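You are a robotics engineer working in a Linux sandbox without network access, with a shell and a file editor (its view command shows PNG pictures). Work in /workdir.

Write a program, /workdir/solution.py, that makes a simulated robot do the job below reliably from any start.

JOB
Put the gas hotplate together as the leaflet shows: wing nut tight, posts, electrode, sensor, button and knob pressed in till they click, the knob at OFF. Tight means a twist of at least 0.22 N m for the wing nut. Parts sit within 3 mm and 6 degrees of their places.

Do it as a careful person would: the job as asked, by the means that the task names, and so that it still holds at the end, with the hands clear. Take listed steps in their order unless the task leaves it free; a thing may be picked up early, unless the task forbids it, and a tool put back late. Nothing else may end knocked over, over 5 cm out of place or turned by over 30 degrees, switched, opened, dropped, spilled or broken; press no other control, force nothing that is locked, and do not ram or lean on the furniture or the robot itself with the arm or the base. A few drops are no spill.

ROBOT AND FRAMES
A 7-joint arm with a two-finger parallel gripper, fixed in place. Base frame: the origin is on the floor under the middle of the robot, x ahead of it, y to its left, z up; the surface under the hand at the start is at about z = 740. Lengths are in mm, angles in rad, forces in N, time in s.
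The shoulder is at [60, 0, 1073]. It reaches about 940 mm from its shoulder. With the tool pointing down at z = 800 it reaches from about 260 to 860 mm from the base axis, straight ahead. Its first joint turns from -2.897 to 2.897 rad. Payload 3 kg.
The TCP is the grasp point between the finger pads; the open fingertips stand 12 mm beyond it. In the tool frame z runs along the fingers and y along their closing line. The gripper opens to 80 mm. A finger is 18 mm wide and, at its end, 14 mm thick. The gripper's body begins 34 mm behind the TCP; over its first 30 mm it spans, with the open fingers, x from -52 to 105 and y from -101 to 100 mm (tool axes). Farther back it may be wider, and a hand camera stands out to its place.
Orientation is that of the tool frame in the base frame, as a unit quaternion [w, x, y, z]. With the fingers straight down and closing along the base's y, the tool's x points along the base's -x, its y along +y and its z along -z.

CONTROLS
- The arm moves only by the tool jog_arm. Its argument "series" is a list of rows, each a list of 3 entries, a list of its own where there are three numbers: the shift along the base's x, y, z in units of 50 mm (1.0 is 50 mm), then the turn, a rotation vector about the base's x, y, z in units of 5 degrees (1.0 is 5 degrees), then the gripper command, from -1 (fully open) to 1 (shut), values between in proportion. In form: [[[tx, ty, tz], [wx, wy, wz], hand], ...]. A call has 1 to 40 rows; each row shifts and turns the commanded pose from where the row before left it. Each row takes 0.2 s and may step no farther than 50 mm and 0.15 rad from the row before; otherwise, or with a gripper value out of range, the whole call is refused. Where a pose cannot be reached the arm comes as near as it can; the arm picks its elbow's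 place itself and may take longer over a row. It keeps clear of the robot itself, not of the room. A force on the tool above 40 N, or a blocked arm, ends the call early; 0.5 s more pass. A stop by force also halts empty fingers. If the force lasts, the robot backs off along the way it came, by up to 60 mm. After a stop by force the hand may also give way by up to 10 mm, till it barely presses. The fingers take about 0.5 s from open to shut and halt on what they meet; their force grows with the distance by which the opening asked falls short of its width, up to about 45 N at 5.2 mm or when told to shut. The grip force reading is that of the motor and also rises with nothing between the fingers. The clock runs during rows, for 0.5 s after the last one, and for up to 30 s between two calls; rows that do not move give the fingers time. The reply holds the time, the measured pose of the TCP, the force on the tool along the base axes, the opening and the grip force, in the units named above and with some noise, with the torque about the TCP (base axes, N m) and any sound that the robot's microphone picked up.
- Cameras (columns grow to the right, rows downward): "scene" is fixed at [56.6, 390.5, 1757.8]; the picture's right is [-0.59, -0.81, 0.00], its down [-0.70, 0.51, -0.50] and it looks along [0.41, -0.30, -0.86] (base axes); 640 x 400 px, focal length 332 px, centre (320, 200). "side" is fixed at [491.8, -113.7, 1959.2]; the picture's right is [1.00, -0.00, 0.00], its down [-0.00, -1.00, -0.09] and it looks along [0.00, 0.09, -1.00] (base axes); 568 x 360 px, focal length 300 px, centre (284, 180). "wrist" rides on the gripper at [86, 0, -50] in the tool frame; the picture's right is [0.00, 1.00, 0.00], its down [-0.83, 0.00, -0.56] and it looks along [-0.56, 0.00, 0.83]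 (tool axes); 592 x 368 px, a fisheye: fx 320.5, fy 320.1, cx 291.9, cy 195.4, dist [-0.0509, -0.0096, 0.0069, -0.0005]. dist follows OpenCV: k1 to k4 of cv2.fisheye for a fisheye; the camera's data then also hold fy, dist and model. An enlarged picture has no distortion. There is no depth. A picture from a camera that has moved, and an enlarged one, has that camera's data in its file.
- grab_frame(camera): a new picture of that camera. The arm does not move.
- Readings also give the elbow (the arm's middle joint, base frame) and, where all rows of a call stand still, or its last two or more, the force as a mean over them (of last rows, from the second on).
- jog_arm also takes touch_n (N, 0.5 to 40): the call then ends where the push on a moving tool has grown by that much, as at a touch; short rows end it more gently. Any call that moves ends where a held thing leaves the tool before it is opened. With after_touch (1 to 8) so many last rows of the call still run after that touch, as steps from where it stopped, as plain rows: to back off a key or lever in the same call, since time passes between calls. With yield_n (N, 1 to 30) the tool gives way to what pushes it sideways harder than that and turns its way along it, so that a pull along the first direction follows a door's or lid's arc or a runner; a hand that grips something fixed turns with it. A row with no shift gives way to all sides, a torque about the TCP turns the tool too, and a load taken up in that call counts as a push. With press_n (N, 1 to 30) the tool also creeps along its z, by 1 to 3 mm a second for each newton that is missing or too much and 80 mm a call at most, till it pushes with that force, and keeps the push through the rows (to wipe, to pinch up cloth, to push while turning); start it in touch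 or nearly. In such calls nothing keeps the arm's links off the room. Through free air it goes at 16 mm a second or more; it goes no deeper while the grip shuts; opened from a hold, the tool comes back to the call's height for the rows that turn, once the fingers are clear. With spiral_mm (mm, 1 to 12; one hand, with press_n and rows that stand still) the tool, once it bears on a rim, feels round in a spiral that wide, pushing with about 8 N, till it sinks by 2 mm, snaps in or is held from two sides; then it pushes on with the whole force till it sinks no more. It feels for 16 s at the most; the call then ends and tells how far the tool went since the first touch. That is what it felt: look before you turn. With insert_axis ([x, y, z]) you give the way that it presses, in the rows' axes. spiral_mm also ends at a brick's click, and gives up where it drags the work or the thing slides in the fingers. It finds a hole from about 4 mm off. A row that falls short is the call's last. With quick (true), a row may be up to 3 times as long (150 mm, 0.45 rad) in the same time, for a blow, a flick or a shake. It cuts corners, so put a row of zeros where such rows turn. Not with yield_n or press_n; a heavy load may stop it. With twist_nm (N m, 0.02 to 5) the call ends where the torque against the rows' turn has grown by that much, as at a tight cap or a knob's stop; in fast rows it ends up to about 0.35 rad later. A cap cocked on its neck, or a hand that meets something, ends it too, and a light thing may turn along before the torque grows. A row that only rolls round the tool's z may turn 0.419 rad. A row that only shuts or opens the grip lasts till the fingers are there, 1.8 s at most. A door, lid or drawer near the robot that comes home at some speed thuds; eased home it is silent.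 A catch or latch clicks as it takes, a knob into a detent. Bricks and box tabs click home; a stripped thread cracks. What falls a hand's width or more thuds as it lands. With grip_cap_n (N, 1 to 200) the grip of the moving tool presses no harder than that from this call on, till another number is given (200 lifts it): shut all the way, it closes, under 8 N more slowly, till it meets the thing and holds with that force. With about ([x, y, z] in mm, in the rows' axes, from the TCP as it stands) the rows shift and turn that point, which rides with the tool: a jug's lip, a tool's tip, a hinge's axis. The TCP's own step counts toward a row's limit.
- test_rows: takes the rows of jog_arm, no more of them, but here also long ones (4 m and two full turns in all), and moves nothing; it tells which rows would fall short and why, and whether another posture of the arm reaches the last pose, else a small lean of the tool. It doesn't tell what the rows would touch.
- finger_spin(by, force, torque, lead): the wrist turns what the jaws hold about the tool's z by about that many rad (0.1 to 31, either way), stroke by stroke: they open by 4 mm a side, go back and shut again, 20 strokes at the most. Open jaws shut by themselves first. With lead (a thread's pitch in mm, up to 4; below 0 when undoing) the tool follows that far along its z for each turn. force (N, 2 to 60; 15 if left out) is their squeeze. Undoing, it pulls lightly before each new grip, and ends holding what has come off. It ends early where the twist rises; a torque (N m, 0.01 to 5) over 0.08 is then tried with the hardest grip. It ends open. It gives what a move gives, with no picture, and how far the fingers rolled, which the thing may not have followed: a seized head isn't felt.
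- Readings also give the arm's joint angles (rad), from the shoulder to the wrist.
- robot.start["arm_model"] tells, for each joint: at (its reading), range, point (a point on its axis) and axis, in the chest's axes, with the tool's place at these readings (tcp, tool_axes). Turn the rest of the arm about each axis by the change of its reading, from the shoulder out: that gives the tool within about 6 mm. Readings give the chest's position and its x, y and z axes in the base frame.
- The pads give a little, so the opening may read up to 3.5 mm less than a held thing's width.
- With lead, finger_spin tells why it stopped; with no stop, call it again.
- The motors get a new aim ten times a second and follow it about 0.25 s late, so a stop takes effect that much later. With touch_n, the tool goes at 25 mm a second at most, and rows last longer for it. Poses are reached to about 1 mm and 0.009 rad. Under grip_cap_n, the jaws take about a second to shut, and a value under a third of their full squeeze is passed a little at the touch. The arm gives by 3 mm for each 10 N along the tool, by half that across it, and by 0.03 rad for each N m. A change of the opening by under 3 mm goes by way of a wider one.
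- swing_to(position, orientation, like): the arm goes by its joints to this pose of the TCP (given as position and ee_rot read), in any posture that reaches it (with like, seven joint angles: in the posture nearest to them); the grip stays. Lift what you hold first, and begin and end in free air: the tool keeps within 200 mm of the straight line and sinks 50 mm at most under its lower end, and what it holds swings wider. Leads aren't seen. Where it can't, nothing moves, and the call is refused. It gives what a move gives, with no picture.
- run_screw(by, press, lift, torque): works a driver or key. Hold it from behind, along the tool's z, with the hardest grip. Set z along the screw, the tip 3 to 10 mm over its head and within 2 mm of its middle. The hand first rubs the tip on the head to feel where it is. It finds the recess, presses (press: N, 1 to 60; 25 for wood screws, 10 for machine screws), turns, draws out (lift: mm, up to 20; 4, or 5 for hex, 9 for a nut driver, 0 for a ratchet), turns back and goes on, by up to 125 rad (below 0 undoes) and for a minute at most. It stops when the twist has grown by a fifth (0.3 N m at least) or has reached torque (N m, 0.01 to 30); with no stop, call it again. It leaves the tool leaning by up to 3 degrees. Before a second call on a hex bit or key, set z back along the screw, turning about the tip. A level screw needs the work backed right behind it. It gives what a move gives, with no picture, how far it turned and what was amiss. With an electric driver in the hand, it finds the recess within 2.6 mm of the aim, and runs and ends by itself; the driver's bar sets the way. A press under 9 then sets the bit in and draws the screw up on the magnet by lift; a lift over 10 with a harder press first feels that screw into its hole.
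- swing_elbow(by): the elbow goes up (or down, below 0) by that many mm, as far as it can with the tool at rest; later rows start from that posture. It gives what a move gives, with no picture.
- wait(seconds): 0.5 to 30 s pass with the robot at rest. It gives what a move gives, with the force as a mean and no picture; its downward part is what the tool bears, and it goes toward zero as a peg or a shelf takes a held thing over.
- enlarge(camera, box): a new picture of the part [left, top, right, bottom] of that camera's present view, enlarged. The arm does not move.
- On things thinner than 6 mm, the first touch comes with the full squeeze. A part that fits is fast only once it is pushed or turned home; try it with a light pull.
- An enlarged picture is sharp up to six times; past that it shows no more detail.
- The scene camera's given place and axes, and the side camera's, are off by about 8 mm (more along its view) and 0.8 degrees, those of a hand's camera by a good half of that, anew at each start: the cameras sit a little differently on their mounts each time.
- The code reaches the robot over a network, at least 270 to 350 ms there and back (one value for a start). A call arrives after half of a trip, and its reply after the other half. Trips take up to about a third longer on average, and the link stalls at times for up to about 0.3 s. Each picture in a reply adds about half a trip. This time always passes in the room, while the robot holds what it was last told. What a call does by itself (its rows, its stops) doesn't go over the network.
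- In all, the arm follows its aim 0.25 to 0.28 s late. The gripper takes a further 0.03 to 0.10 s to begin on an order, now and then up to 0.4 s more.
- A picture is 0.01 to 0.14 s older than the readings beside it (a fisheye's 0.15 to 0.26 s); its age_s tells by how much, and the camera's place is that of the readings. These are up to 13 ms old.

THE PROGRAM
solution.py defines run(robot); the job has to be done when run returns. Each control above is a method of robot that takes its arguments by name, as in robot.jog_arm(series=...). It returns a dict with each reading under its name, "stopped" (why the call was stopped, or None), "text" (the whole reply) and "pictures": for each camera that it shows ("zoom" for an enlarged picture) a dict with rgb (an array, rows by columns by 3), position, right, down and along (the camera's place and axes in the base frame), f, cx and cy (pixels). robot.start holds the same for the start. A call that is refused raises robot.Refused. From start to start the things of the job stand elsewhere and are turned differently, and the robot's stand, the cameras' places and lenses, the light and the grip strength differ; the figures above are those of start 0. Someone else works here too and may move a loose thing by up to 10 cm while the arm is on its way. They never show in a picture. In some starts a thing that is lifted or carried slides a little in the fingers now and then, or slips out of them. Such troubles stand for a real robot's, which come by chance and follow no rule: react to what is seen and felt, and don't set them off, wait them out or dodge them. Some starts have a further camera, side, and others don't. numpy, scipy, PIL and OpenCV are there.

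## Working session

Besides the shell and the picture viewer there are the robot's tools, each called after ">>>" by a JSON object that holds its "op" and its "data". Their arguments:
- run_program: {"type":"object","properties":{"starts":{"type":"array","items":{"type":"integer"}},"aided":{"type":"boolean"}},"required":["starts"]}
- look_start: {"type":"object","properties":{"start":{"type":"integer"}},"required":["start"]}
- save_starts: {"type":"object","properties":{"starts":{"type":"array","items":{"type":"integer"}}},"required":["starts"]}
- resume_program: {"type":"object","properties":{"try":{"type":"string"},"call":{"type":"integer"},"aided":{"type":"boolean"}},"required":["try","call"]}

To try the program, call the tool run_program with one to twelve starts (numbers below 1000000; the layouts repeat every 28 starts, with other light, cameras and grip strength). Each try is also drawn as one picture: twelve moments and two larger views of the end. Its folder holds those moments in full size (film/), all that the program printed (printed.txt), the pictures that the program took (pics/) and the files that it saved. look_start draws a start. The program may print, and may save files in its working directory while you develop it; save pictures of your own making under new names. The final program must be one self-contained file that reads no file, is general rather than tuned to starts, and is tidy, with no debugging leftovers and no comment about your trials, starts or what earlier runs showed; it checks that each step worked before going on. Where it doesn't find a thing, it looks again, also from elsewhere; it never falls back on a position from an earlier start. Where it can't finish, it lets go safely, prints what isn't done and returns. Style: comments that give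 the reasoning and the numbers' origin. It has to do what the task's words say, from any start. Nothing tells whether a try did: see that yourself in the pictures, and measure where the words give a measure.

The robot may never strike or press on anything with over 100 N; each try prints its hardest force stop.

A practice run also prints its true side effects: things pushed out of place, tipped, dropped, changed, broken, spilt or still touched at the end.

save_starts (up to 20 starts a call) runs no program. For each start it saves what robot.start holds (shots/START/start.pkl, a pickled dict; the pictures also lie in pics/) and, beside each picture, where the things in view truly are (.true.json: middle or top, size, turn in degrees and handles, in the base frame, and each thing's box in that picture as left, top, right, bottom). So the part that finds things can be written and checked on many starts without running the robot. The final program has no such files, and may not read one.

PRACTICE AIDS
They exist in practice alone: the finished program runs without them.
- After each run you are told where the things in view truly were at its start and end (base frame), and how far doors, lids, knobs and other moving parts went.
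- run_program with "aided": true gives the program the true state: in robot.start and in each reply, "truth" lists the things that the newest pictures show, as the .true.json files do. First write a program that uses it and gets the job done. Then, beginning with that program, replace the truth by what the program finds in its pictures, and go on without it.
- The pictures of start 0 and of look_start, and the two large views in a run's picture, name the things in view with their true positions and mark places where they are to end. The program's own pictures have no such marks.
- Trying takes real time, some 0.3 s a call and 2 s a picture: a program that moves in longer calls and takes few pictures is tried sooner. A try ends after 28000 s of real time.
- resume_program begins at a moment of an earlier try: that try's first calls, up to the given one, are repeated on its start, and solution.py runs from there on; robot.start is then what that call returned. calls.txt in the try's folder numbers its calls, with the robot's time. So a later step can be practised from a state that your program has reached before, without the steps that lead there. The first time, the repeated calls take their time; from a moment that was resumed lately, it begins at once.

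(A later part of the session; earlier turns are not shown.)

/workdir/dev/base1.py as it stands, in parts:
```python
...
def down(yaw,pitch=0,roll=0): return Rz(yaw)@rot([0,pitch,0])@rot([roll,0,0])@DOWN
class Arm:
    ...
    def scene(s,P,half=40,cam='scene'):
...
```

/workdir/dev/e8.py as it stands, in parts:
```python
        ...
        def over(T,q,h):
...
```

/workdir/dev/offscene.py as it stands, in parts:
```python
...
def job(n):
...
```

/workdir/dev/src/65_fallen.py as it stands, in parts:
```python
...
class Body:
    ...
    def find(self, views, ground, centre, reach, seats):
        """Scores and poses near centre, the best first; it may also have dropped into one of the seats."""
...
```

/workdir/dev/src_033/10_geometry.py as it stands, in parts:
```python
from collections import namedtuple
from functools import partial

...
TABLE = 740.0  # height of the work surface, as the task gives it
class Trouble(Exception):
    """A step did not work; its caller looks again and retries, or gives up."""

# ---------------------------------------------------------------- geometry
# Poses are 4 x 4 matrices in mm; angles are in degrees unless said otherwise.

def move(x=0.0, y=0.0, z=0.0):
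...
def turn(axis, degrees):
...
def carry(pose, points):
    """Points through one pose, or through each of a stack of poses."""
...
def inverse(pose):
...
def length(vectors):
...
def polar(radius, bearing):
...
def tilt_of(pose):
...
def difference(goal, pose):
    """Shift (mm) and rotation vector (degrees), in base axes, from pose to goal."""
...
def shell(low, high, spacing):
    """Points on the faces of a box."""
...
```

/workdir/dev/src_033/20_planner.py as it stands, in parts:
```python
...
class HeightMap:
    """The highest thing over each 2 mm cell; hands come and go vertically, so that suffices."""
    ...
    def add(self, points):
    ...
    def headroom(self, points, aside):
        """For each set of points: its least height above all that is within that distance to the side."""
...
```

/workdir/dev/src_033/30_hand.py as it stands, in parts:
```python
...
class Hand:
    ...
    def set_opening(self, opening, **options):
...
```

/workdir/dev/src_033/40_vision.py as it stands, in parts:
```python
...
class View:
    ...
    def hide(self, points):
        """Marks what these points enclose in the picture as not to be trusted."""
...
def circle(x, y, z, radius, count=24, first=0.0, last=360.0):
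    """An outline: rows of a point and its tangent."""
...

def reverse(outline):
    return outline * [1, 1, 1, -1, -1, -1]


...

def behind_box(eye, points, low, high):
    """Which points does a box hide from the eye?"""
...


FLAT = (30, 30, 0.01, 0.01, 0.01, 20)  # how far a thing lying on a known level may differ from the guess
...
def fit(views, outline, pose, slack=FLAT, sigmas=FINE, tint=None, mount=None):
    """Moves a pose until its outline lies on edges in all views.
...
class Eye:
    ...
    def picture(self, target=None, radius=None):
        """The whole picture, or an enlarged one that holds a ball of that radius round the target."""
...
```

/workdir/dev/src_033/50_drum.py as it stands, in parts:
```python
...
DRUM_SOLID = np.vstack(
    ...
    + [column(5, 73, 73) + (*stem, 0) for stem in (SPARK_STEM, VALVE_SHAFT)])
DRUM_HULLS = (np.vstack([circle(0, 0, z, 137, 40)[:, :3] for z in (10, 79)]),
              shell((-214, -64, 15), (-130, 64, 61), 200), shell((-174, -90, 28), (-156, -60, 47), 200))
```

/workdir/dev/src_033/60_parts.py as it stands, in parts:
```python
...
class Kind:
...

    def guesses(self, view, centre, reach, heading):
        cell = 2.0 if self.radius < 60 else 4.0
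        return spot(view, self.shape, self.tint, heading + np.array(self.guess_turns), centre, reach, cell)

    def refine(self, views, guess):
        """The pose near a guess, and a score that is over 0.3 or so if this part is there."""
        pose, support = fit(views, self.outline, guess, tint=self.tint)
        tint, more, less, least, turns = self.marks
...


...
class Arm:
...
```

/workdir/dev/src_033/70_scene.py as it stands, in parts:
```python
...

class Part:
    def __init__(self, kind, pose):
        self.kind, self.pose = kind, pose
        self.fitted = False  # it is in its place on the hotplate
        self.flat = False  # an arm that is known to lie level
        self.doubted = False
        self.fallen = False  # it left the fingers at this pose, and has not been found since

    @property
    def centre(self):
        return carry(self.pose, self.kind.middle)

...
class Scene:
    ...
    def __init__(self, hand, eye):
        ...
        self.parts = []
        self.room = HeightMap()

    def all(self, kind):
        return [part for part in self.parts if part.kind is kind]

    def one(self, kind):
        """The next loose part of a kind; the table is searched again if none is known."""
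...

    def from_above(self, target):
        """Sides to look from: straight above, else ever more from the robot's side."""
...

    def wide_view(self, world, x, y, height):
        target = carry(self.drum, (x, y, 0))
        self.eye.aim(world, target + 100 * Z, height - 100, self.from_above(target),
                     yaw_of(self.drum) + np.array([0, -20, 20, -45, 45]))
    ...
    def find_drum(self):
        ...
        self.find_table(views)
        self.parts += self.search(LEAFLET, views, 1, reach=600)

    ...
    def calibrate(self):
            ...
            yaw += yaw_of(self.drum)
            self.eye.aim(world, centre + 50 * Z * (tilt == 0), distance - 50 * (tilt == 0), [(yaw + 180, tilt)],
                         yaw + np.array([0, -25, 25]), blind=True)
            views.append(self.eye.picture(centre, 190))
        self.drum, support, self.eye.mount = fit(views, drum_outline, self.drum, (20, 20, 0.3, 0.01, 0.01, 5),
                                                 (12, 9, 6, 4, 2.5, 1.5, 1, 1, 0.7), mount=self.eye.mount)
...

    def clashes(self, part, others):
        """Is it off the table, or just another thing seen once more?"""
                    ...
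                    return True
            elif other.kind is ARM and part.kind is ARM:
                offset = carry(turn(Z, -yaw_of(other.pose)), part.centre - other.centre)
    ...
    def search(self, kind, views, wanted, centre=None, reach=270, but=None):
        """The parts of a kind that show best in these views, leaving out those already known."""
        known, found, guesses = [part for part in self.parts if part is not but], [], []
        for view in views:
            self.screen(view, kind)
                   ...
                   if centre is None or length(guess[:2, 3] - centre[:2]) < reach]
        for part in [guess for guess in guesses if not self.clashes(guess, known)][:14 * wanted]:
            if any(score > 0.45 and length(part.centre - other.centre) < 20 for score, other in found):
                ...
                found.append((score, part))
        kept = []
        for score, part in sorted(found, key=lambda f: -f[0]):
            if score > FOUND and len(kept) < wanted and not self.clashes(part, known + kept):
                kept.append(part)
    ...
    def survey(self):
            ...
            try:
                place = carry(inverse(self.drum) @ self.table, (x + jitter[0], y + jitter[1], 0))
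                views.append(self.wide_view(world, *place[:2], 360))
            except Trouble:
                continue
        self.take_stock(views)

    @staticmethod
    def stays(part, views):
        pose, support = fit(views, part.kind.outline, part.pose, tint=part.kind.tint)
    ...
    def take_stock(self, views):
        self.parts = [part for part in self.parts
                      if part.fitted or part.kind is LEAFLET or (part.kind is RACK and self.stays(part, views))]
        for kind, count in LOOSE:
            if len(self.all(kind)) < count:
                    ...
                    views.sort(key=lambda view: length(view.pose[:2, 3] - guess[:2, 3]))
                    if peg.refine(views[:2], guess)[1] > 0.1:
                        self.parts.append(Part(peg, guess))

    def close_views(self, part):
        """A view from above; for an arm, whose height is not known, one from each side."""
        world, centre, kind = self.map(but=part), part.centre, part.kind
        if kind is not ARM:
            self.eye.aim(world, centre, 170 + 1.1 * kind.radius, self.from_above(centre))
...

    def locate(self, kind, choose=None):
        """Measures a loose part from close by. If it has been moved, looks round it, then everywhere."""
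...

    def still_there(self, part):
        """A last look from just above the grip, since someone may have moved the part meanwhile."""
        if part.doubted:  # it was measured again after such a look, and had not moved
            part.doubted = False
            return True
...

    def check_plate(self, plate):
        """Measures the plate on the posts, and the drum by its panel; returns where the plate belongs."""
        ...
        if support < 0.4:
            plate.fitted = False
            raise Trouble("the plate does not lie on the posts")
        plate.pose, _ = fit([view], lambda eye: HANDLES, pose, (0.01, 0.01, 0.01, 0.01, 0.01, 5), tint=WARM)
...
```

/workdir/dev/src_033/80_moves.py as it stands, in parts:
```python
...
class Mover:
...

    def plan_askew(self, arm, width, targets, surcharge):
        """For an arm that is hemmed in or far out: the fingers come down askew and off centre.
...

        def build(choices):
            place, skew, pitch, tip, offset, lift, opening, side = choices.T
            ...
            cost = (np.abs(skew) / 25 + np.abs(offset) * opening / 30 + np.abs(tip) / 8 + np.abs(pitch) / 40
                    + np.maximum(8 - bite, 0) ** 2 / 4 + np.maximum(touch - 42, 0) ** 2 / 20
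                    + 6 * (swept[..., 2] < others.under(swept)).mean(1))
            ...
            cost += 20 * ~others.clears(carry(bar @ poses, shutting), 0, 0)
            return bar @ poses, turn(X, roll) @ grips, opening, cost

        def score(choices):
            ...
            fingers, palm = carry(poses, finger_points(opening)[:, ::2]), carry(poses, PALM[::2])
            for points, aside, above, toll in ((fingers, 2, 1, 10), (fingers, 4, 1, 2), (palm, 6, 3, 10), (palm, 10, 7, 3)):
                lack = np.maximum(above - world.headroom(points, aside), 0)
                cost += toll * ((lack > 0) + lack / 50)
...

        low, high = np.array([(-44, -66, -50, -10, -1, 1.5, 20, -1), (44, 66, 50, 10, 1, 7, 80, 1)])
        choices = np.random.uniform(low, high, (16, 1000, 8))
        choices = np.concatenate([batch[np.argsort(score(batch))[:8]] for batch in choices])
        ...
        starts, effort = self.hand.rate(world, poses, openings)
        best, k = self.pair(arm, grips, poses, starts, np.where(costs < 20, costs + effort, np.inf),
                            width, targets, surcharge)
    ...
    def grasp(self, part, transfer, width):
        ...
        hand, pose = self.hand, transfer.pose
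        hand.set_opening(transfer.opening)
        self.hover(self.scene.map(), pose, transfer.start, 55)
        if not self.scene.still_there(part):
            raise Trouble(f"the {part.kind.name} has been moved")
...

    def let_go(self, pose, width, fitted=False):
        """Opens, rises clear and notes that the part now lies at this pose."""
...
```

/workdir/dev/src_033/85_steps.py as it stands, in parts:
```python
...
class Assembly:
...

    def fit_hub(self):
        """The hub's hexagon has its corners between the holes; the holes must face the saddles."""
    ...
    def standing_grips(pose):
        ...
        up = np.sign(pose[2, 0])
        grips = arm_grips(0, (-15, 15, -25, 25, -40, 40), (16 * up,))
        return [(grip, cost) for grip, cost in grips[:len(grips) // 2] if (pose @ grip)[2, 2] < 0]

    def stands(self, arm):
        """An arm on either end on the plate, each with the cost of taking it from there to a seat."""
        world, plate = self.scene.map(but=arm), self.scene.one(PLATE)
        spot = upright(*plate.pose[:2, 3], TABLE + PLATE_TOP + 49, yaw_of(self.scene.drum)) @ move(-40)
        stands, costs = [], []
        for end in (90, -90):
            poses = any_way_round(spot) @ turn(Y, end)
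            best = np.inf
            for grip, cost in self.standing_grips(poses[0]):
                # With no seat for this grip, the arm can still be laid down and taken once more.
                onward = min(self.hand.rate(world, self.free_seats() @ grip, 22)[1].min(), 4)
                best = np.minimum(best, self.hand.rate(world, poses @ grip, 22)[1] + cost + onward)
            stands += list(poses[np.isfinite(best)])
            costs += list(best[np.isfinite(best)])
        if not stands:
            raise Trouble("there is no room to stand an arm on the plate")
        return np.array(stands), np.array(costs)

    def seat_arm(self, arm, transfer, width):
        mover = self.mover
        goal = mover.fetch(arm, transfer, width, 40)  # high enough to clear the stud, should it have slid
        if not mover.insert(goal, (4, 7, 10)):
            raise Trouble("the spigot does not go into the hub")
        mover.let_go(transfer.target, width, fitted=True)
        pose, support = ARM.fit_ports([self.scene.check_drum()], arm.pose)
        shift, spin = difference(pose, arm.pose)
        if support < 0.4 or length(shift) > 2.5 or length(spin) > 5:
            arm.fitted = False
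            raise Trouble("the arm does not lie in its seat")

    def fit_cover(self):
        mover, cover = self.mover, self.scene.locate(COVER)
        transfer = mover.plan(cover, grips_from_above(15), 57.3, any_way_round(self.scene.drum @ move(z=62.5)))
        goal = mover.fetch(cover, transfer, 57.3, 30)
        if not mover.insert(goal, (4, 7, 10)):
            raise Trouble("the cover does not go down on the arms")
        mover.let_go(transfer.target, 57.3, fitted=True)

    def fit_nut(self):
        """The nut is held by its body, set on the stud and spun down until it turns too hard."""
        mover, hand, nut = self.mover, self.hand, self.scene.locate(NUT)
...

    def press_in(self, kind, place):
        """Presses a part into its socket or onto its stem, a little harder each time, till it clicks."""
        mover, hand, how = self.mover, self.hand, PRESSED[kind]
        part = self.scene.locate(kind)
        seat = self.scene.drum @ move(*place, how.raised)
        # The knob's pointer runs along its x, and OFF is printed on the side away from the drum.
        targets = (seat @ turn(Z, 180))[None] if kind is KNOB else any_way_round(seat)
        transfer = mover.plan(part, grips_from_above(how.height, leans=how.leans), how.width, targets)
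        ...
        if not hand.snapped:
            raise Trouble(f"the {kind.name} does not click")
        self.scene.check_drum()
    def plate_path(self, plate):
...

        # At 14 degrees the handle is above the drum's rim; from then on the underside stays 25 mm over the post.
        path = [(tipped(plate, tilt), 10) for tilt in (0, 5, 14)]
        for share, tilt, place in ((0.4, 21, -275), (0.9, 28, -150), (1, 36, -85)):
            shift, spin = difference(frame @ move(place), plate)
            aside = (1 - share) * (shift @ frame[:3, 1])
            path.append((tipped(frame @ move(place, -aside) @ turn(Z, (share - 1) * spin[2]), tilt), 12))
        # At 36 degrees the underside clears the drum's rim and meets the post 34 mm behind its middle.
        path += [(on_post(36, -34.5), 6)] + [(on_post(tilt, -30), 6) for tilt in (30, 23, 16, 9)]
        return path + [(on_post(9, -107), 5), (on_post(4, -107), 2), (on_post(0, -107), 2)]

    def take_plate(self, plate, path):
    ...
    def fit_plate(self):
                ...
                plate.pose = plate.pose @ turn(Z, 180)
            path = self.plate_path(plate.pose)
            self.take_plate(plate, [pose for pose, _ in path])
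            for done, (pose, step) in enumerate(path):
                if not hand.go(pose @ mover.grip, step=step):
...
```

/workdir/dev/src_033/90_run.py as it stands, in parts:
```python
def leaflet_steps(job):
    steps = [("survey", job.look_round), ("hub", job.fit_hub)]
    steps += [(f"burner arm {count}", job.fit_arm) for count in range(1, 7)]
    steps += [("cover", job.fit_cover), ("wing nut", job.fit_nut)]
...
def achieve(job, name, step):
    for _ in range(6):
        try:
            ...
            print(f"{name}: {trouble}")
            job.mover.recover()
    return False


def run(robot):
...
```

View /tmp/a.png

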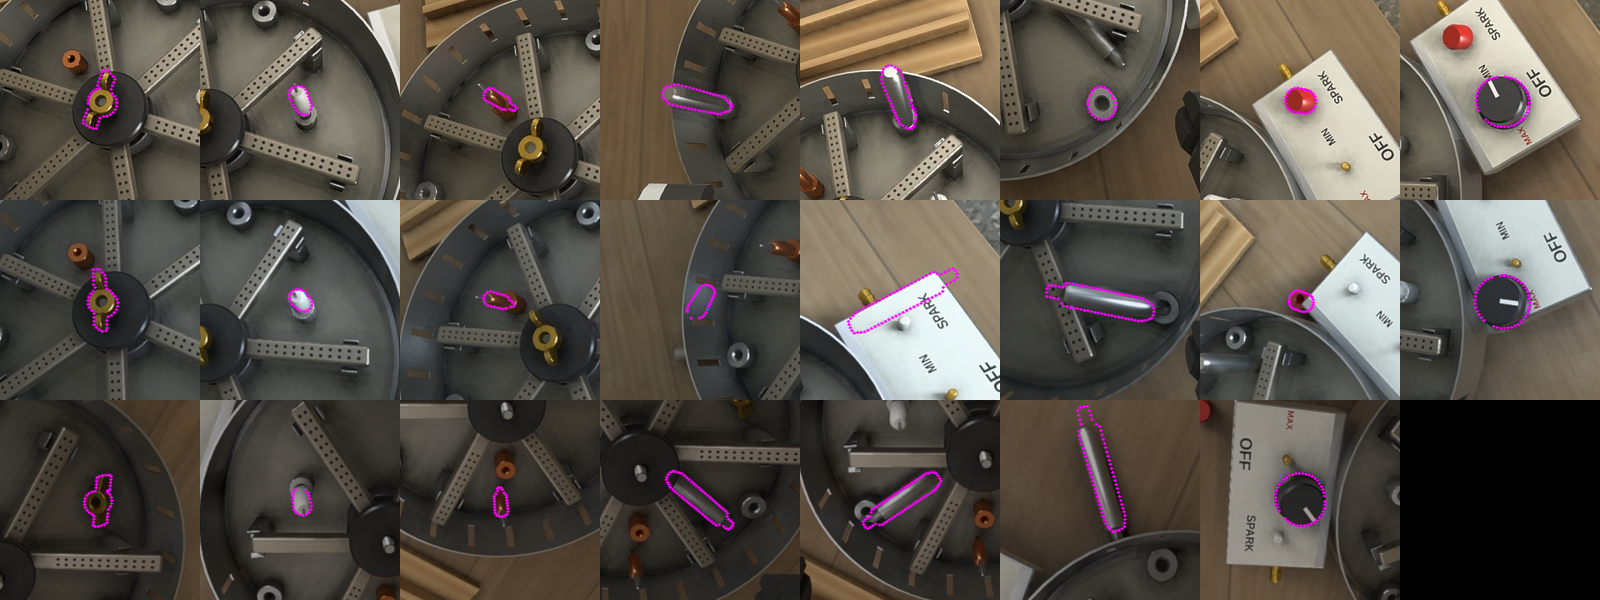

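```bash
cd /workdir; cat > /tmp/p1.py <<'EOF'
exec(open('/workdir/dev/sub.py').read())
sub('10_geometry.py',('''

# ---------------------------------------------------------------- geometry''','''

class Stuck(Trouble):
    """Trying again would not help."""


# ---------------------------------------------------------------- geometry'''))
sub('40_vision.py',(('def reverse(outline):','def behind_box'),''))
sub('50_drum.py',('''DRUM_HULLS = (''','''RIM_PIECES = [np.vstack([circle(0, 0, 77, radius, 2, first, first + 20)[:, :3] for radius in (131, 137)])
              for first in range(0, 360, 10)]
DRUM_HULLS = ('''))
sub('60_parts.py',('''    def refine(self, views, guess):
        """The pose near a guess, and a score that is over 0.3 or so if this part is there."""
        pose, support = fit(views, self.outline, guess, tint=self.tint)''','''    def refine(self, views, guess, slack=FLAT):
        """The pose near a guess, and a score that is over 0.3 or so if this part is there."""
        pose, support = fit(views, self.outline, guess, slack, tint=self.tint)'''),
('''    def guesses(self, view, centre, reach, heading):
        """An arm's top''','''    def lies_at(self, views, pose):
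        """Do an arm's ports show just there?"""
        found, support = self.fit_ports(views, pose)
        shift, spin = difference(found, pose)
        return support > 0.4 and length(shift) < 2.5 and length(spin) < 5

    def guesses(self, view, centre, reach, heading):
        """An arm's top'''))
sub('70_scene.py',
(('class Part:','    @property'),'''class Part:
    def __init__(self, kind, pose, fallen=False):
        self.kind, self.pose = kind, pose
        self.fitted = False  # it is in its place on the hotplate
        self.flat = False  # an arm that is known to lie level
        self.doubted = False
        self.fallen = fallen  # it is somewhere near this pose, in any attitude
        self.rough = False  # it has been found after a fall, and is known to a few mm only

'''),
('''        self.room = HeightMap()
''','''        self.room = HeightMap()
        self.homes = {}  # where a part of each kind last stood, on the table or in the rack
        self.misses = []  # where the fingers shut on nothing
'''),
(('    def one(self, kind):','    def from_above'),'''    def loose(self, kind):
        """The loose parts of a kind, fallen ones first; the table is searched again if none is known."""
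        for _ in range(2):
            if all(part.fitted for part in self.all(kind)):
                self.survey()
        if all(part.fitted for part in self.all(kind)):
            self.parts.append(Part(kind, self.homes.get(kind, self.drum), fallen=True))
        return sorted((part for part in self.all(kind) if not part.fitted), key=lambda part: not part.fallen)

    def map(self, but=None, floor=TABLE):
        world = HeightMap()
        np.maximum(self.room.heights, floor, out=world.heights)
        world.add(carry(self.drum, DRUM_SOLID))
        for part in self.parts:
            if part is not but and not part.fallen:
                world.add(carry(part.pose, part.kind.solid))
        return world

'''),
('''        self.parts += self.search(LEAFLET, views, 1, reach=600)''','''        self.parts = self.search(LEAFLET, views, 1, reach=600)'''),
('''            self.eye.aim(world, centre + 50 * Z * (tilt == 0), distance - 50 * (tilt == 0), [(yaw + 180, tilt)],
                         yaw + np.array([0, -25, 25]), blind=True)
            views.append(self.eye.picture(centre, 190))
''','''            sides = [(yaw + 180 + aside, tilt * share) for share in (1, 0.5) for aside in (0, -40, 40)]
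            with suppress(Trouble):
                self.eye.aim(world, centre + 50 * Z * (tilt == 0), distance - 50 * (tilt == 0), sides,
                             yaw + np.array([0, -25, 25, -50, 50]), blind=True)
                views.append(self.eye.picture(centre, 190))
        if len(views) < 3:
            raise Trouble("the camera cannot be brought round the drum")
'''),
(('    def clashes(self, part, others):','            elif other.kind is ARM and part.kind is ARM'),'''    def clashes(self, part, others, ground):
        """Is it off the table, inside something, or just another thing seen once more?"""
        if (np.abs(carry(inverse(self.table), part.centre)[:2]) > TABLE_HALF - 8).any():
            return True
        top = carry(part.pose, np.linspace(-45 * X, 45 * X, 10)) + 7 * Z
        if part.kind is ARM and np.mean(ground.headroom(top[:, None], 2) < 5) > 0.3:
            return True
        for other in others:
            x, y, _ = carry(inverse(other.pose), part.centre)
'''),
('            elif other.kind is ARM and part.kind is ARM','            if other.kind is ARM and part.kind is ARM'),
('''        known, found, guesses = [part for part in self.parts if part is not but], [], []
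''','''        known = [part for part in self.parts if part is not but and not part.fallen]
        ground, found, guesses = HeightMap(), [], []
        for part in known:
            if part.kind in (PLATE, RACK, TRAY):
                ground.add(carry(part.pose, part.kind.solid))
'''),
('if not self.clashes(guess, known)]','if not self.clashes(guess, known, ground)]'),
('''        kept = []
        for score, part in sorted(found, key=lambda f: -f[0]):
            if score > FOUND and len(kept) < wanted and not self.clashes(part, known + kept):''',
'''        kept, least = [], FOUND - 0.1 * (kind is ARM and reach > 50)  # from afar an arm's ports may not show
        for score, part in sorted(found, key=lambda f: -f[0]):
            if score > least and len(kept) < wanted and not self.clashes(part, known + kept, ground):'''),
('''            try:
                place = carry(inverse(self.drum) @ self.table, (x + jitter[0], y + jitter[1], 0))
                views.append(self.wide_view(world, *place[:2], 360))
            except Trouble:
                continue
''','''            with suppress(Trouble):
                views.append(self.wide_view(world, carry(self.table, (x + jitter[0], y + jitter[1], 0)), 360))
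'''),
('''    def wide_view(self, world, x, y, height):
        target = carry(self.drum, (x, y, 0))
''','''    def wide_view(self, world, place, height):
        target = np.array([*place[:2], TABLE])
'''),
('''        self.parts = [part for part in self.parts
                      if part.fitted or part.kind is LEAFLET or (part.kind is RACK and self.stays(part, views))]
''','''        self.parts = [part for part in self.parts if part.fitted or part.fallen or part.kind is LEAFLET
                      or (part.kind is RACK and self.stays(part, views))]
'''),
('''                    if peg.refine(views[:2], guess)[1] > 0.1:
''','''                    self.homes.setdefault(peg, guess)
                    if peg.refine(views[:2], guess)[1] > 0.1:
'''),
(('    def locate(self','    def still_there'),'''    def views_round(self, centre, distance, radius, blind):
        """Pictures from three sides that differ by 20 degrees or more."""
        world, home, views = self.map(), self.from_above(centre)[0][0], []
        sides = [(home + aside, tilt) for tilt in (26, 13) for aside in (60, -60, 180, 0, 120, -120)]
        sides[2:2] = [(home, 0)]
        sides += [(home + aside, 42) for aside in (0, 40, -40)]
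        self.hand.set_opening(80)
        with suppress(Trouble):
            for _ in range(3):
                bearing, tilt = self.eye.aim(world, centre, distance, sides, blind=blind)
                sides = [side for side in sides if length(np.subtract(polar(*side[::-1]), polar(tilt, bearing))) > 20]
                views.append(self.eye.picture(centre, radius))
        return views

    def measure(self, part):
        """Measures a part from close by; True if it stands about where it was thought to."""
        views = self.close_views(part)
        for found in self.search(part.kind, views, 1, part.centre, 20, but=part):
            part.pose, part.rough = found.pose, False
            self.homes[part.kind] = part.pose
            if part.kind is ARM:
                self.lay_flat(part, views)
            return True
        return False

    def look_near(self, part):
        """Looks for a part as far round as someone may have moved it, and measures it there."""
        view, pose = self.wide_view(self.map(), part.centre, 330), part.pose
        for found in self.search(part.kind, [view], 1, part.centre, 130, but=part):
            part.pose = found.pose
            if self.measure(part):
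                return True
        part.pose = pose
        return False

    def hide_lookalikes(self, views, part):
        """Blanks what is known and could pass for this part, and places where it was grasped at in vain twice."""
        pale = part.kind in (POST, ELECTRODE, ARM)
        hulls = [carry(other.pose, other.kind.solid[::7]) for other in self.parts
                 if other is not part and not other.fallen and other.kind not in (PLATE, RACK, TRAY)
                 and (not other.fitted or (pale and other.kind in (ARM, *PEGS)))]
        hulls += [carry(self.drum, piece) for piece in RIM_PIECES if pale]
        hulls += [place + shell((-12, -12, -5), (12, 12, 5), 24) for place in self.misses
                  if np.sum(length(np.array(self.misses) - place) < 12) > 1]
        for view in views:
            for hull in hulls:
                view.hide(hull)

    def hunt(self, part, place, seats):
        """Finds a part in any attitude near a place: first from afar, then the likeliest from close by."""
        body, ground, size = BODIES[part.kind], self.map(but=part), max(part.kind.radius - 50, 0)

        def look(centre, distance, reach, blind):
            views = self.views_round(centre, distance + size, reach + 60 + size, blind)
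            self.hide_lookalikes(views, part)
            return views, body.find(views, ground, centre, reach, seats) if len(views) > 1 else []

        looked, found = [], []
        for score, pose in look(np.array([*place[:2], TABLE + 40]), 290, 120, True)[1]:
            centre = carry(pose, body.middle)
            if score > 0.15 and len(looked) < 3 and all(length(centre - other) > 25 for other in looked):
                looked.append(centre)
                views, near = look(centre, 210, 20, False)
                found += [(*best, views) for best in near[:1]]
                if found and found[-1][0] > 0.55:
                    break
        score, pose, views = max(found, key=lambda f: f[0], default=(0, None, None))
        if score < FOUND:
            return False
        if part.kind is ARM:  # how it is rolled does not matter till it lies on the plate
            pose = ARM.levelled(pose) @ turn(X, ARM.uppermost(pose) + 180) if abs(pose[2, 0]) < 0.9 else pose
        elif tilt_of(pose) < 15 or part.kind is PLATE:
            pose = part.kind.refine(views, pose, (0.5, 0.5, 0.01, 0.01, 0.01, 5))[0]
        part.pose, part.rough, part.flat = pose, True, False
        return True

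    def locate(self, kind, seats=(), order=None):
        """The next loose part of a kind, freshly measured; order ranks them, and it may have fallen into seats."""
        for _ in range(4):
            part = min(self.loose(kind), key=order or (lambda part: 0))
            holes = [*seats, self.homes[kind]] if kind in PEGS and kind in self.homes else seats
            places = [part.centre]
            if part.fallen:  # it may have rolled anywhere
                grid = [carry(self.table, (x, y, 0)) for x in (-270, -90, 90, 270) for y in range(-540, 541, 180)]
                places += sorted(grid, key=lambda place: length(place - part.centre))
            if (not (part.fallen or part.rough) and self.measure(part)
                    or (kind is ARM or not (part.fallen or part.rough)) and self.look_near(part)
                    or any(self.hunt(part, place, holes) for place in places)):
                part.fallen = False
                return part
            if part.fallen:
                raise Stuck(f"the {kind.name} is nowhere to be seen")
            self.survey()
        raise Trouble(f"the {kind.name} cannot be made out")

'''),
('''        if part.doubted:  # it was measured again after such a look, and had not moved
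''','''        if part.doubted or part.rough:  # it has been measured again after such a look, or would not pass one
'''),
('''    def check_plate(self''','''    def arm_seats(self):
        return np.array([self.drum @ turn(Z, bearing) @ move(63.5, 0, 56.5) for bearing in ARM_BEARINGS])

    def check_arms(self):
        """Looks whether the fitted arms lie in their seats, and whether a fallen one has landed in its own."""
        view = self.check_drum()
        for seat in self.arm_seats():
            there = [arm for arm in self.all(ARM)
                     if (arm.fitted or arm.fallen) and length(arm.centre[:2] - seat[:2, 3]) < 25]
            for arm in sorted(there, key=lambda arm: arm.fallen)[:1]:
                arm.fitted = ARM.lies_at([view], seat) or ARM.lies_at(self.close_views(Part(ARM, seat)), seat)
                arm.pose, arm.fallen = seat, not arm.fitted

    def check_plate(self'''),
('''            plate.fitted = False
            raise''','''            plate.fitted, plate.fallen = False, True
            raise'''),
('''        world, centre, kind = self.map(but=part), part.centre, part.kind
''','''        centre, kind = part.centre, part.kind
        world = self.map(but=part)
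'''),
)
sub('10_geometry.py',('from functools','from contextlib import suppress\nfrom functools'))
EOF
python3 /tmp/p1.py; sed -n '/def close_views/,/def views_round/p' dev/src/70_scene.py
```

```text
    def close_views(self, part):
        """A view from above; for an arm, whose height is not known, one from each side."""
        centre, kind = part.centre, part.kind
        world = self.map(but=part)
        if kind is not ARM:
            self.eye.aim(world, centre, 170 + 1.1 * kind.radius, self.from_above(centre))
            return [self.eye.picture(centre, kind.radius + 35)]
        views, yaw = [], yaw_of(part.pose)
        sides = [[(yaw + side + off, tilt) for off, tilt in ((0, 20), (45, 25), (-45, 25), (0, 6))]
                 + self.from_above(centre)[::-1] for side in (90, -90)]
        for choices in sides:
            taken = self.eye.aim(world, centre, 210, choices)
            sides[1][:] = [side for side in sides[1] if length(np.subtract(polar(side[1], side[0]),
                                                                           polar(taken[1], taken[0]))) > 18]
            views.append(self.eye.picture(centre, 80))
        return views

    def views_round(self, centre, distance, radius, blind):
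```

```bash
cd /workdir; cat > /tmp/p2.py <<'EOF'
exec(open('/workdir/dev/sub.py').read())
sub('70_scene.py',('''        centre, kind = part.centre, part.kind
        world = self.map(but=part)
''','''        world, centre, kind = self.map(but=part), part.centre, part.kind
'''),
('''        part.pose, part.rough, part.flat = pose, True, False
''','''        part.pose, part.rough, part.flat = pose, True, False
        if tilt_of(pose) < 10 and abs(pose[2, 3] - TABLE) < 3:
            self.measure(part)
'''))
sub('80_moves.py',
(('    def plan_askew(','        def build('),'''    def plan_askew(self, part, width, targets, surcharge):
        """For an arm or a fallen peg that is hemmed in or far out: the fingers come down askew and off centre.

        Shutting then sweeps the bar to the middle and into line, from up to about 60 degrees off.
        Few such poses are free, so the best of many random ones are improved step by step.
        """
        if part.kind is ARM:
            roll = ARM.uppermost(part.pose)
            to_bar, half, half_length = turn(X, roll), ARM.half_height(roll), 49
        else:
            body = BODIES[part.kind]
            to_bar, half, half_length = move(*body.middle) @ turn(Y, -90), body.thickness, np.ptp(body.core) / 2 + 4
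        bar, kin = part.pose @ to_bar, self.hand.kin
        world, others = self.scene.map(), self.scene.map(but=part)
        outline = carry(inverse(to_bar), part.kind.solid[::40])

'''),
('np.maximum(touch - 42, 0)','np.maximum(touch + 7 - half_length, 0)'),
('return bar @ poses, turn(X, roll) @ grips, opening, cost','return bar @ poses, to_bar @ grips, opening, cost'),
('''            for points, aside, above, toll in ((fingers, 2, 1, 10), (fingers, 4, 1, 2), (palm, 6, 3, 10), (palm, 10, 7, 3)):
''','''            margins = (fingers, 2, 1, 10), (fingers, 4, 1, 2), (palm, 6, 3, 10), (palm, 10, 7, 3)
            for points, aside, above, toll in margins:
'''),
('''        low, high = np.array([(-44, -66, -50, -10, -1, 1.5, 20, -1), (44, 66, 50, 10, 1, 7, 80, 1)])
''','''        low = np.array([5 - half_length, -66, -50, -10, -1, 1.5, 20, -1])
        high = np.array([half_length - 5, 66, 50, 10, 1, 7, 80, 1])
'''),
('best, k = self.pair(arm, grips','best, k = self.pair(part, grips'),
('''            hand.set_opening(transfer.opening)
            raise Trouble(f"the fingers missed''','''            hand.set_opening(transfer.opening)
            self.scene.misses += [part.centre] * part.rough
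            raise Trouble(f"the fingers missed'''),
(('    def let_go(',None),'''    def let_go(self, pose, width, fitted=False, rough=False):
        """Opens, rises clear and notes that the part now lies at this pose."""
        part, hand = self.held, self.hand
        part.pose, part.fitted, part.rough, self.held = pose, fitted, rough, None
        hand.release(self.room_to_open(self.scene.map(), hand.pose, width))
        self.scene.parts.append(part)
        hand.rise(55, step=12)

    def recover(self):
        """After trouble: puts back what is held, or else sets it down; and brings the hand clear."""
        hand = self.hand
        with suppress(Trouble):
            if hand.load is not None:
                pose, q = self.origin
                hand.rise(25, step=8)
                self.hover(self.scene.map(), pose, q, 25)
                self.lower(pose, 3, step=4)
                return self.let_go(pose @ inverse(self.grip), hand.width, rough=self.held.rough)
        with suppress(Trouble):
            if hand.load is not None:
                hand.rise(TABLE - hand.pose[2, 3], step=4, touch_n=3)
        if self.held is not None:
            self.scene.parts.append(Part(self.held.kind, hand.pose @ inverse(self.grip), fallen=True))
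        self.held = None
        hand.release(max(hand.opening, min(hand.width + 10, 80)))
        hand.rise(70, step=12)


'''))
sub('85_steps.py',
(('    def fit_hub(self):','    @staticmethod\n    def standing_grips'),'''    def ready(self, kind, seats):
        """The next loose part of a kind, set on its feet if it has fallen over."""
        for _ in range(5):
            part = self.scene.locate(kind, seats)
            if tilt_of(part.pose) < 15:
                return part
            self.set_upright(part)
        raise Trouble(f"the {kind.name} does not stay upright")

    def set_upright(self, part):
        """Turns a part about the level line between the pads: the hand leans one way, then the other.

        It is set down where it last stood. One that is upside down, or hemmed in, is just laid on its side.
        """
        mover, body = self.mover, BODIES[part.kind]
        home, spin, tilt = self.scene.homes.get(part.kind), turn(Z, body.spin), tilt_of(part.pose)
        if home is None:
            home = self.scene.loose(PLATE)[0].pose @ move(z=PLATE_TOP)
        heading = np.degrees(np.arctan2(part.pose[1, 2], part.pose[0, 2])) + 360 * np.random.rand() * (tilt > 170)
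        part.pose = move(*carry(part.pose, body.middle)) @ turn(Z, heading) @ turn(Y, tilt) @ spin @ move(*-body.middle)
        ground, grips = carry(part.pose, body.skin)[:, 2].min(), []
        for hold in body.holds:
            level = inverse(spin) @ move(z=hold) @ turn(Y, -tilt)
            room = (part.pose @ level)[2, 3] - ground
            grips += [(level @ move(z=max(tip_depth(lean) + 1.5 - room, 0)) @ pointing_down(yaw, lean), abs(lean) / 50)
                      for yaw in (0, 180) for lean in range(-50, 51, 10)]

        def resting(place, tilts):
            poses = [turn(Y, tilt) @ spin @ move(*-body.middle) for tilt in tilts]
            poses = [move(z=6 - carry(pose, body.skin)[:, 2].min()) @ pose for pose in poses]
            return np.concatenate([any_way_round(place, 30) @ pose for pose in poses])

        if part.kind in PEGS:  # it stands only in its hole
            transfer = mover.plan(part, grips, body.width, any_way_round(home) @ spin)
            if transfer:
                if not mover.insert(mover.fetch(part, transfer, body.width, 20), (3, 5)):
                    raise Trouble(f"the {part.kind.name} does not go into the rack")
                return mover.let_go(transfer.target, body.width)
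            beds = resting(self.scene.loose(PLATE)[0].pose @ move(z=PLATE_TOP), (90,))
            transfer = mover.plan(part, grips, body.width, beds) or mover.plan_askew(part, body.width, beds, 0)
        else:  # let go at a tilt of up to 25 degrees, it falls on its feet
            transfer = mover.plan(part, grips, body.width, resting(home, (0, 12, 24, 90, 105)),
                                  np.repeat((0, 0.5, 2, 15, 16), 12))
        mover.lower(mover.fetch(part, transfer, body.width, 10), 1.5, beyond=8, step=1.5)
        mover.let_go(move(z=-6) @ transfer.target, body.width, rough=True)

    def is_seated(self, part, seats):
        """A part that has slipped out of the fingers over its seat may have dropped right into it."""
        for seat in seats:
            shift, spin = difference(seat, part.pose)
            if length(shift[:2]) < 3 and abs(shift[2]) < 3 and length(spin) < 12:
                part.pose, part.fitted = seat, True
        return part.fitted

    def fit_hub(self):
        """The hub's hexagon has its corners between the holes; the holes must face the saddles."""
        mover, seats = self.mover, any_way_round(self.scene.drum @ upright(0, 0, 22, 30), 60)
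        hub = self.ready(HUB, seats[:1])
        if self.is_seated(hub, seats):
            return
        # The palm would meet the stud, so the hub is held by its top and drops the last 3 mm.
        transfer = mover.plan(hub, grips_from_above(31), 58.3, move(z=7) @ seats)
        goal = move(z=-4) @ mover.fetch(hub, transfer, 58.3, 66)
        # The hexagon is 10 mm high.
        if mover.lower(goal, 4, beyond=0, step=3) > 3 and mover.lower(goal, 8, beyond=0) > 3:
            if mover.feel_for_hole(goal, 6) > 3:
                raise Trouble("the hub does not go onto the hexagon")
        mover.let_go(move(z=-7) @ transfer.target, 58.3, fitted=True)

    def free_seats(self):
        taken = [arm.centre for arm in self.scene.all(ARM) if arm.fitted]
        return np.array([seat for seat in self.scene.arm_seats()
                         if all(length(seat[:3, 3] - centre) > 20 for centre in taken)])

    def urgency(self, arm):
        """First an arm that has fallen or is on the plate, which has to be free for the others; then the nearest."""
        return not arm.fallen, not arm.rough, not self.on_plate(arm), length(arm.centre[:2])

    def fit_arms(self, count):
        """Seats arms till there are that many in the drum."""
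        if any(arm.fallen for arm in self.scene.all(ARM)):
            self.scene.check_arms()
        while len(self.free_seats()) > 6 - count:
            self.scene.locate(PLATE)
            self.fit_arm()
            self.scene.check_arms()
            if any(arm.fallen for arm in self.scene.all(ARM)):
                raise Trouble("an arm does not lie in its seat")

    def fit_arm(self):
        """Brings one arm to a seat, by way of the plate where it has to be turned over.

        Level fingers cannot roll a bar that lies on the table. So it is taken with the hand leaning
        along it, stood on its end on the plate, taken again from the side of its ports and laid down.
        """
        mover, purpose = self.mover, None
        for _ in range(5):
            if purpose != "stand":
                arm = self.scene.locate(ARM, order=self.urgency)
            purpose, transfer, width = self.plan_arm(arm)
            if purpose == "seat":
                goal = mover.fetch(arm, transfer, width, 40)  # high enough to clear the stud, should it have slid
                if not mover.insert(goal, (4, 7, 10)):
                    raise Trouble("the spigot does not go into the hub")
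                return mover.let_go(transfer.target, width, fitted=True)
            goal = mover.fetch(arm, transfer, width, 12)
            # One that has swung down in the fingers meets the plate early, and is pushed level again.
            if mover.lower(goal, 1.5, beyond=8, step=1.5) > 14 and purpose == "bed":
                mover.lower(goal, 7, beyond=0, step=2)
            mover.let_go(transfer.target, width + 14)
        raise Trouble("the arm cannot be brought to its seat")

    def plan_arm(self, arm):
        """The next move of an arm: to a seat, onto its end, or just to the plate, where there is room."""
        plan, roll = self.mover.plan, ARM.uppermost(arm.pose)
        if abs(arm.pose[2, 0]) > 0.9:  # it may slide along while it hangs upright, so it is measured again
            return "bed", plan(arm, self.standing_grips(arm.pose), ARM_WIDTHS[0], self.beds(0)), ARM_WIDTHS[0]
        grips = arm_grips(roll, (0, 12, -12, 24, -24, 35, -35, 45, -45), range(-22 if roll else -33, 34, 11))
        width, options = ARM_WIDTHS[roll], []

        def best():
            return min((option for option in options if option[1]), key=lambda o: o[1].cost, default=(None, None))

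        def wanting(cost):
            return best()[1] is None or best()[1].cost > cost

        if roll == 0:
            options.append(("seat", plan(arm, grips, width, self.free_seats())))
        elif arm.flat:
            options.append(("stand", plan(arm, grips, width, *self.stands(arm))))
        # One more move is worth about as much as working near a joint's end or close to other things.
        if wanting(6) and not (self.on_plate(arm) and best()[1]):
            options.append(("bed", plan(arm, grips, width, self.beds(roll), 5)))
        if wanting(10) and not self.on_plate(arm):
            options.append(("bed", self.mover.plan_askew(arm, width, self.beds(roll), 6)))
        return *best(), width

    def on_plate(self, arm):
        return length(arm.centre - self.scene.loose(PLATE)[0].centre) < 130

    def beds(self, roll):
        """An arm lying on the plate; ports up, it rests on its spigot and its far end."""
        rest = move(z=11.5) @ turn(Y, 6.6) if roll == 0 else move(z=ARM.half_height(roll)) @ turn(X, -roll)
        plate = self.scene.loose(PLATE)[0].pose
        return any_way_round(plate @ move(z=PLATE_TOP), 20) @ rest

'''),
('''(-15, 15, -25, 25, -40, 40), (16 * up,))''','''(-25, 25, -35, 35, -45, 45), (16 * up,))'''),
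(('    def stands(self, arm):','    def press_in'),'''    def stands(self, arm):
        """An arm on either end on the plate, each with the cost of taking it from there and laying it down."""
        world, plate = self.scene.map(but=arm), self.scene.loose(PLATE)[0]
        spot = upright(*plate.pose[:2, 3], TABLE + PLATE_TOP + 49, yaw_of(self.scene.drum)) @ move(-40)
        stands, costs = [], []
        for end in (90, -90):
            poses = any_way_round(spot) @ turn(Y, end)
            best = np.inf
            for grip, cost in self.standing_grips(poses[0]):
                onward = self.hand.rate(world, self.beds(0) @ grip, 22)[1].min()
                best = np.minimum(best, self.hand.rate(world, poses @ grip, 22)[1] + cost + onward)
            stands += list(poses[np.isfinite(best)])
            costs += list(best[np.isfinite(best)])
        if not stands:
            raise Trouble("there is no room to stand an arm on the plate")
        return np.array(stands), np.array(costs) - min(costs)

    def fit_cover(self):
        mover, seats = self.mover, any_way_round(self.scene.drum @ move(z=62.5))
        cover = self.ready(COVER, seats[:1])
        if self.is_seated(cover, seats):
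            return
        transfer = mover.plan(cover, grips_from_above(15), 57.3, seats)
        goal = mover.fetch(cover, transfer, 57.3, 30)
        if not mover.insert(goal, (4, 7, 10)):
            raise Trouble("the cover does not go down on the arms")
        mover.let_go(transfer.target, 57.3, fitted=True)

    def fit_nut(self):
        """The nut is held by its body, set on the stud and spun down until it turns too hard."""
        mover, hand, seats = self.mover, self.hand, any_way_round(self.scene.drum @ move(z=73.5))
        nut = self.ready(NUT, move(z=6) @ seats[:12:2])
        transfer = mover.plan(nut, grips_from_above(14, (0, 180)), 16.6, seats)
        goal = mover.fetch(nut, transfer, 16.6, 22)
        # The thread takes hold 9 mm above the cover; 5 mm higher, the nut would stand on the stud's tip.
        gap = mover.lower(goal, 3, beyond=-6, step=1.5)
        if gap > 12.5:
            gap = mover.feel_for_hole(goal, 4)
        if not 6.5 < gap < 12 + SLIDE:
            raise Trouble("the wing nut does not meet the stud")
        hand.load = None
        for _ in range(3):  # 25 rad make 5 mm
            reply = hand.note(hand.robot.finger_spin(by=25, force=20, torque=0.35, lead=1.25))
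            hand.aim, hand.opening = hand.pose, hand.width
            if "too hard" in reply["text"]:
                break
        else:
            raise Trouble("the wing nut does not take the thread")
        travel = gap - (hand.pose[2, 3] - goal[2, 3])
        self.dbg_nut = travel
        mover.let_go(transfer.target, 30, fitted=True)
        if travel < 6.5:
            raise Stuck("the wing nut jams above the cover")

'''),
('''        part = self.scene.locate(kind)
        seat = self.scene.drum @ move(*place, how.raised)
''','''        part = self.ready(kind, [self.scene.drum @ move(*place, how.raised)])
        seat = self.scene.drum @ move(*place, how.raised)
'''),
('''            raise Trouble(f"the {kind.name} does not click")''','''            part.fitted, part.fallen = False, True
            raise Trouble(f"the {kind.name} does not click")'''),
('''        part = self.ready(kind, [self.scene.drum @ move(*place, how.raised)])
        seat = self.scene.drum @ move(*place, how.raised)
''','''        seat = self.scene.drum @ move(*place, how.raised)
        part = self.ready(kind, [seat])
'''),
(('            path = self.plate_path(plate.pose)','            for done'),'''            path = self.plate_path(plate.pose)
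            self.take_plate(plate, [pose for pose, _ in path])
'''),
('''        # At 14 degrees the handle is above the drum's rim; from then on the underside stays 25 mm over the post.
        path = [(tipped(plate, tilt), 10) for tilt in (0, 5, 14)]
''','''        # At 14 degrees the handle is above the drum's rim; from then on the underside stays 25 mm over the post.
        found, plate = plate, self.scene.homes[PLATE]
        if plate[:3, 0] @ frame[:3, 0] < 0:
            plate = plate @ turn(Z, 180)
        path = [(tipped(plate, tilt), 10) for tilt in (0, 5, 14)]
'''),
('''        return path + [(on_post(9, -107), 5), (on_post(4, -107), 2), (on_post(0, -107), 2)]
''','''        path += [(on_post(9, -107), 5), (on_post(4, -107), 2), (on_post(0, -107), 2)]
        # If it has slipped out of the fingers on the way, it goes on from the nearest of these poses that lifts it.
        ends = np.array([200 * X, -200 * X])
        apart = [length(carry(pose, ends) - carry(found, ends)).sum()
                 + 1000 * (carry(pose, ends)[0, 2] < carry(found, ends)[0, 2] + 5) for pose, _ in path]
        return [(found, 6)] + path[np.argmin(apart):]
'''),
)
sub('90_run.py',('job.fit_arm) for count','partial(job.fit_arms, count)) for count'),
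('    for _ in range(6):','    for _ in range(12):'),
('''            job.mover.recover()
''','''            job.mover.recover()
            if isinstance(trouble, Stuck):
                break
'''))
s=open('/workdir/dev/src/85_steps.py').read()
if not s.endswith('\n\n\n'): open('/workdir/dev/src/85_steps.py','w').write(s.rstrip()+'\n\n\n')
EOF
python3 /tmp/p2.py; dev/build.sh; grep -n "scene.one\|self.one" solution.py
cat > /tmp/t1.py <<'EOF'
exec(open('/workdir/dev/offscene.py').read())
for n in (0,1,2,3,5,7,9,10):
    J=job(n); S=J.scene; pl=S.all(PLATE)[0]; t=time.time()
    arm=S.all(ARM)[0]
    st,c=J.stands(arm); out=[]
    for a in S.all(ARM):
        p,T,w=J.plan_arm(a); s='%s%.1f'%(p,T.cost) if T else 'NONE'
        if p=='stand':
            old=a.pose; a.pose=T.target; p2,T2,_=J.plan_arm(a); s+='>%.1f(%.0f,%.0f)'%(T2.cost,180-tilt_of(T2.pose),180-tilt_of(T2.target@T2.grip)) if T2 else '>NONE'; a.pose=old
        out.append(s)
    print(n,len(st),out,'%.0fs'%(time.time()-t))
EOF
python3 /tmp/t1.py
```

```text
0 46 ['stand2.0>2.3(65,32)', 'seat0.7', 'stand5.6>3.5(45,38)', 'stand4.2>2.1(65,18)', 'bed7.3', 'stand4.0>2.0(65,32)'] 20s
1 30 ['stand1.8>2.2(65,18)', 'seat0.4', 'seat0.3', 'seat0.4', 'seat1.4', 'stand2.9>2.2(65,18)'] 17s
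2 32 ['stand1.7>1.9(65,18)', 'seat1.9', 'stand6.9>2.1(65,18)', 'bed5.6', 'stand2.4>2.1(65,32)', 'bed10.7'] 26s
3 38 ['bed19.2', 'stand4.0>2.2(65,32)', 'stand1.2>2.1(65,32)', 'stand1.4>2.2(65,32)', 'stand2.2>2.0(65,18)', 'seat0.8'] 25s
5 30 ['seat0.6', 'bed11.0', 'seat0.6', 'bed8.7', 'stand1.6>2.1(65,18)', 'bed6.2'] 17s
7 31 ['stand1.1>2.1(65,18)', 'seat2.3', 'bed19.1', 'stand1.2>2.1(65,18)', 'bed17.3', 'stand1.3>2.1(65,32)'] 25s
9 26 ['bed16.0', 'bed15.8', 'bed10.2', 'bed16.6', 'bed15.4', 'stand1.2>2.0(65,18)'] 42s
10 33 ['bed14.4', 'seat0.5', 'bed7.5', 'stand7.2>2.1(65,32)', 'bed7.9', 'bed15.0'] 28s
```

```bash
cd /workdir; grep -h -A1 "DROP" runs/03[0-3]*/log.txt | cut -c1-170; grep -c "slipped" runs/03[0-3]*/log.txt; grep -h "has been moved" runs/03[1-3]*/log.txt | sort | uniq -c; grep -c "\] grasp" runs/03[1-3]*/log.txt | tr '\n' ' '
```

```text
   [114 270s] DROP burner arm hand [ 28. 117. 133.] from [-117. -134.   21.]
   [116 270s]   now [(array([67., 40., 29.]), 90), (array([ -88., -260.,   22.]), 0)]
--
   [44 119s] DROP hub hand [-192.  234.   56.] from [-192.  233.   31.]
   [46 119s]   now [(array([-191.,  233.,   14.]), 0)]
--
   [123 339s] DROP burner arm hand [ 13. 368. 125.] from [-210. -243.   17.]
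   [125 339s]   now [(array([  12., -204.,   21.]), 13), (array([  7., 371.,  62.]), 90)]
--
   [161 410s] DROP burner arm hand [ -38. -229.  122.] from [ -39. -231.   36.]
   [163 410s]   now [(array([ -34., -232.,   22.]), 0), (array([  5., 371.,  62.]), 90), (array([  12., -204.,   21.]), 13)]
--
   [218 499s] DROP burner arm hand [ 10. 409.  44.] from [  27. -428.   19.]
   [220 499s]   now [(array([-13., 401.,  21.]), 90)]
--
   [151 323s] DROP post hand [  36. -341.  100.] from [  36. -341.   77.]
   [153 323s]   now [(array([  35., -341.,   48.]), 1), (array([  35., -342.,   48.]), 0)]
--
   [572 1445s] DROP plate hand [ -7. 210.  44.] from [ -7. 209.  17.]
   [574 1445s]   now [(array([ -0., 389.,  12.]), 0)]
--
   [44 114s] DROP hub hand [-192.  234.   57.] from [-192.  234.   31.]
   [46 114s]   now [(array([-192.,  233.,   14.]), 0)]
runs/031_start10/log.txt:1
runs/031_start11/log.txt:0
runs/031_start3/log.txt:0
runs/031_start4/log.txt:0
runs/031_start5/log.txt:3
runs/031_start6/log.txt:0
runs/031_start7/log.txt:0
runs/031_start8/log.txt:1
runs/032_start0/log.txt:2
runs/032_start1/log.txt:0
runs/032_start12/log.txt:0
runs/032_start5/log.txt:1
runs/033_start13/log.txt:0
runs/033_start2/log.txt:0
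runs/033_start7/log.txt:0
runs/033_start9/log.txt:0
      2 burner arm 1: the burner arm has been moved
      3 burner arm 2: the burner arm has been moved
      4 burner arm 3: the burner arm has been moved
      4 burner arm 4: the burner arm has been moved
      4 burner arm 5: the burner arm has been moved
      1 burner arm 6: the burner arm has been moved
      4 electrode: the electrode has been moved
      1 hub: the hub has been moved
runs/031_start10/log.txt:15 runs/031_start11/log.txt:16 runs/031_start3/log.txt:15 runs/031_start4/log.txt:17 runs/031_start5/log.txt:12 runs/031_start6/log.txt:17 runs/031_start7/log.txt:16 runs/031_start8/log.txt:20 runs/032_start0/log.txt:17 runs/032_start1/log.txt:16 runs/032_start12/log.txt:15 runs/032_start5/log.txt:36 runs/033_start13/log.txt:22 runs/033_start2/log.txt:26 runs/033_start7/log.txt:36 runs/033_start9/log.txt:0 
```

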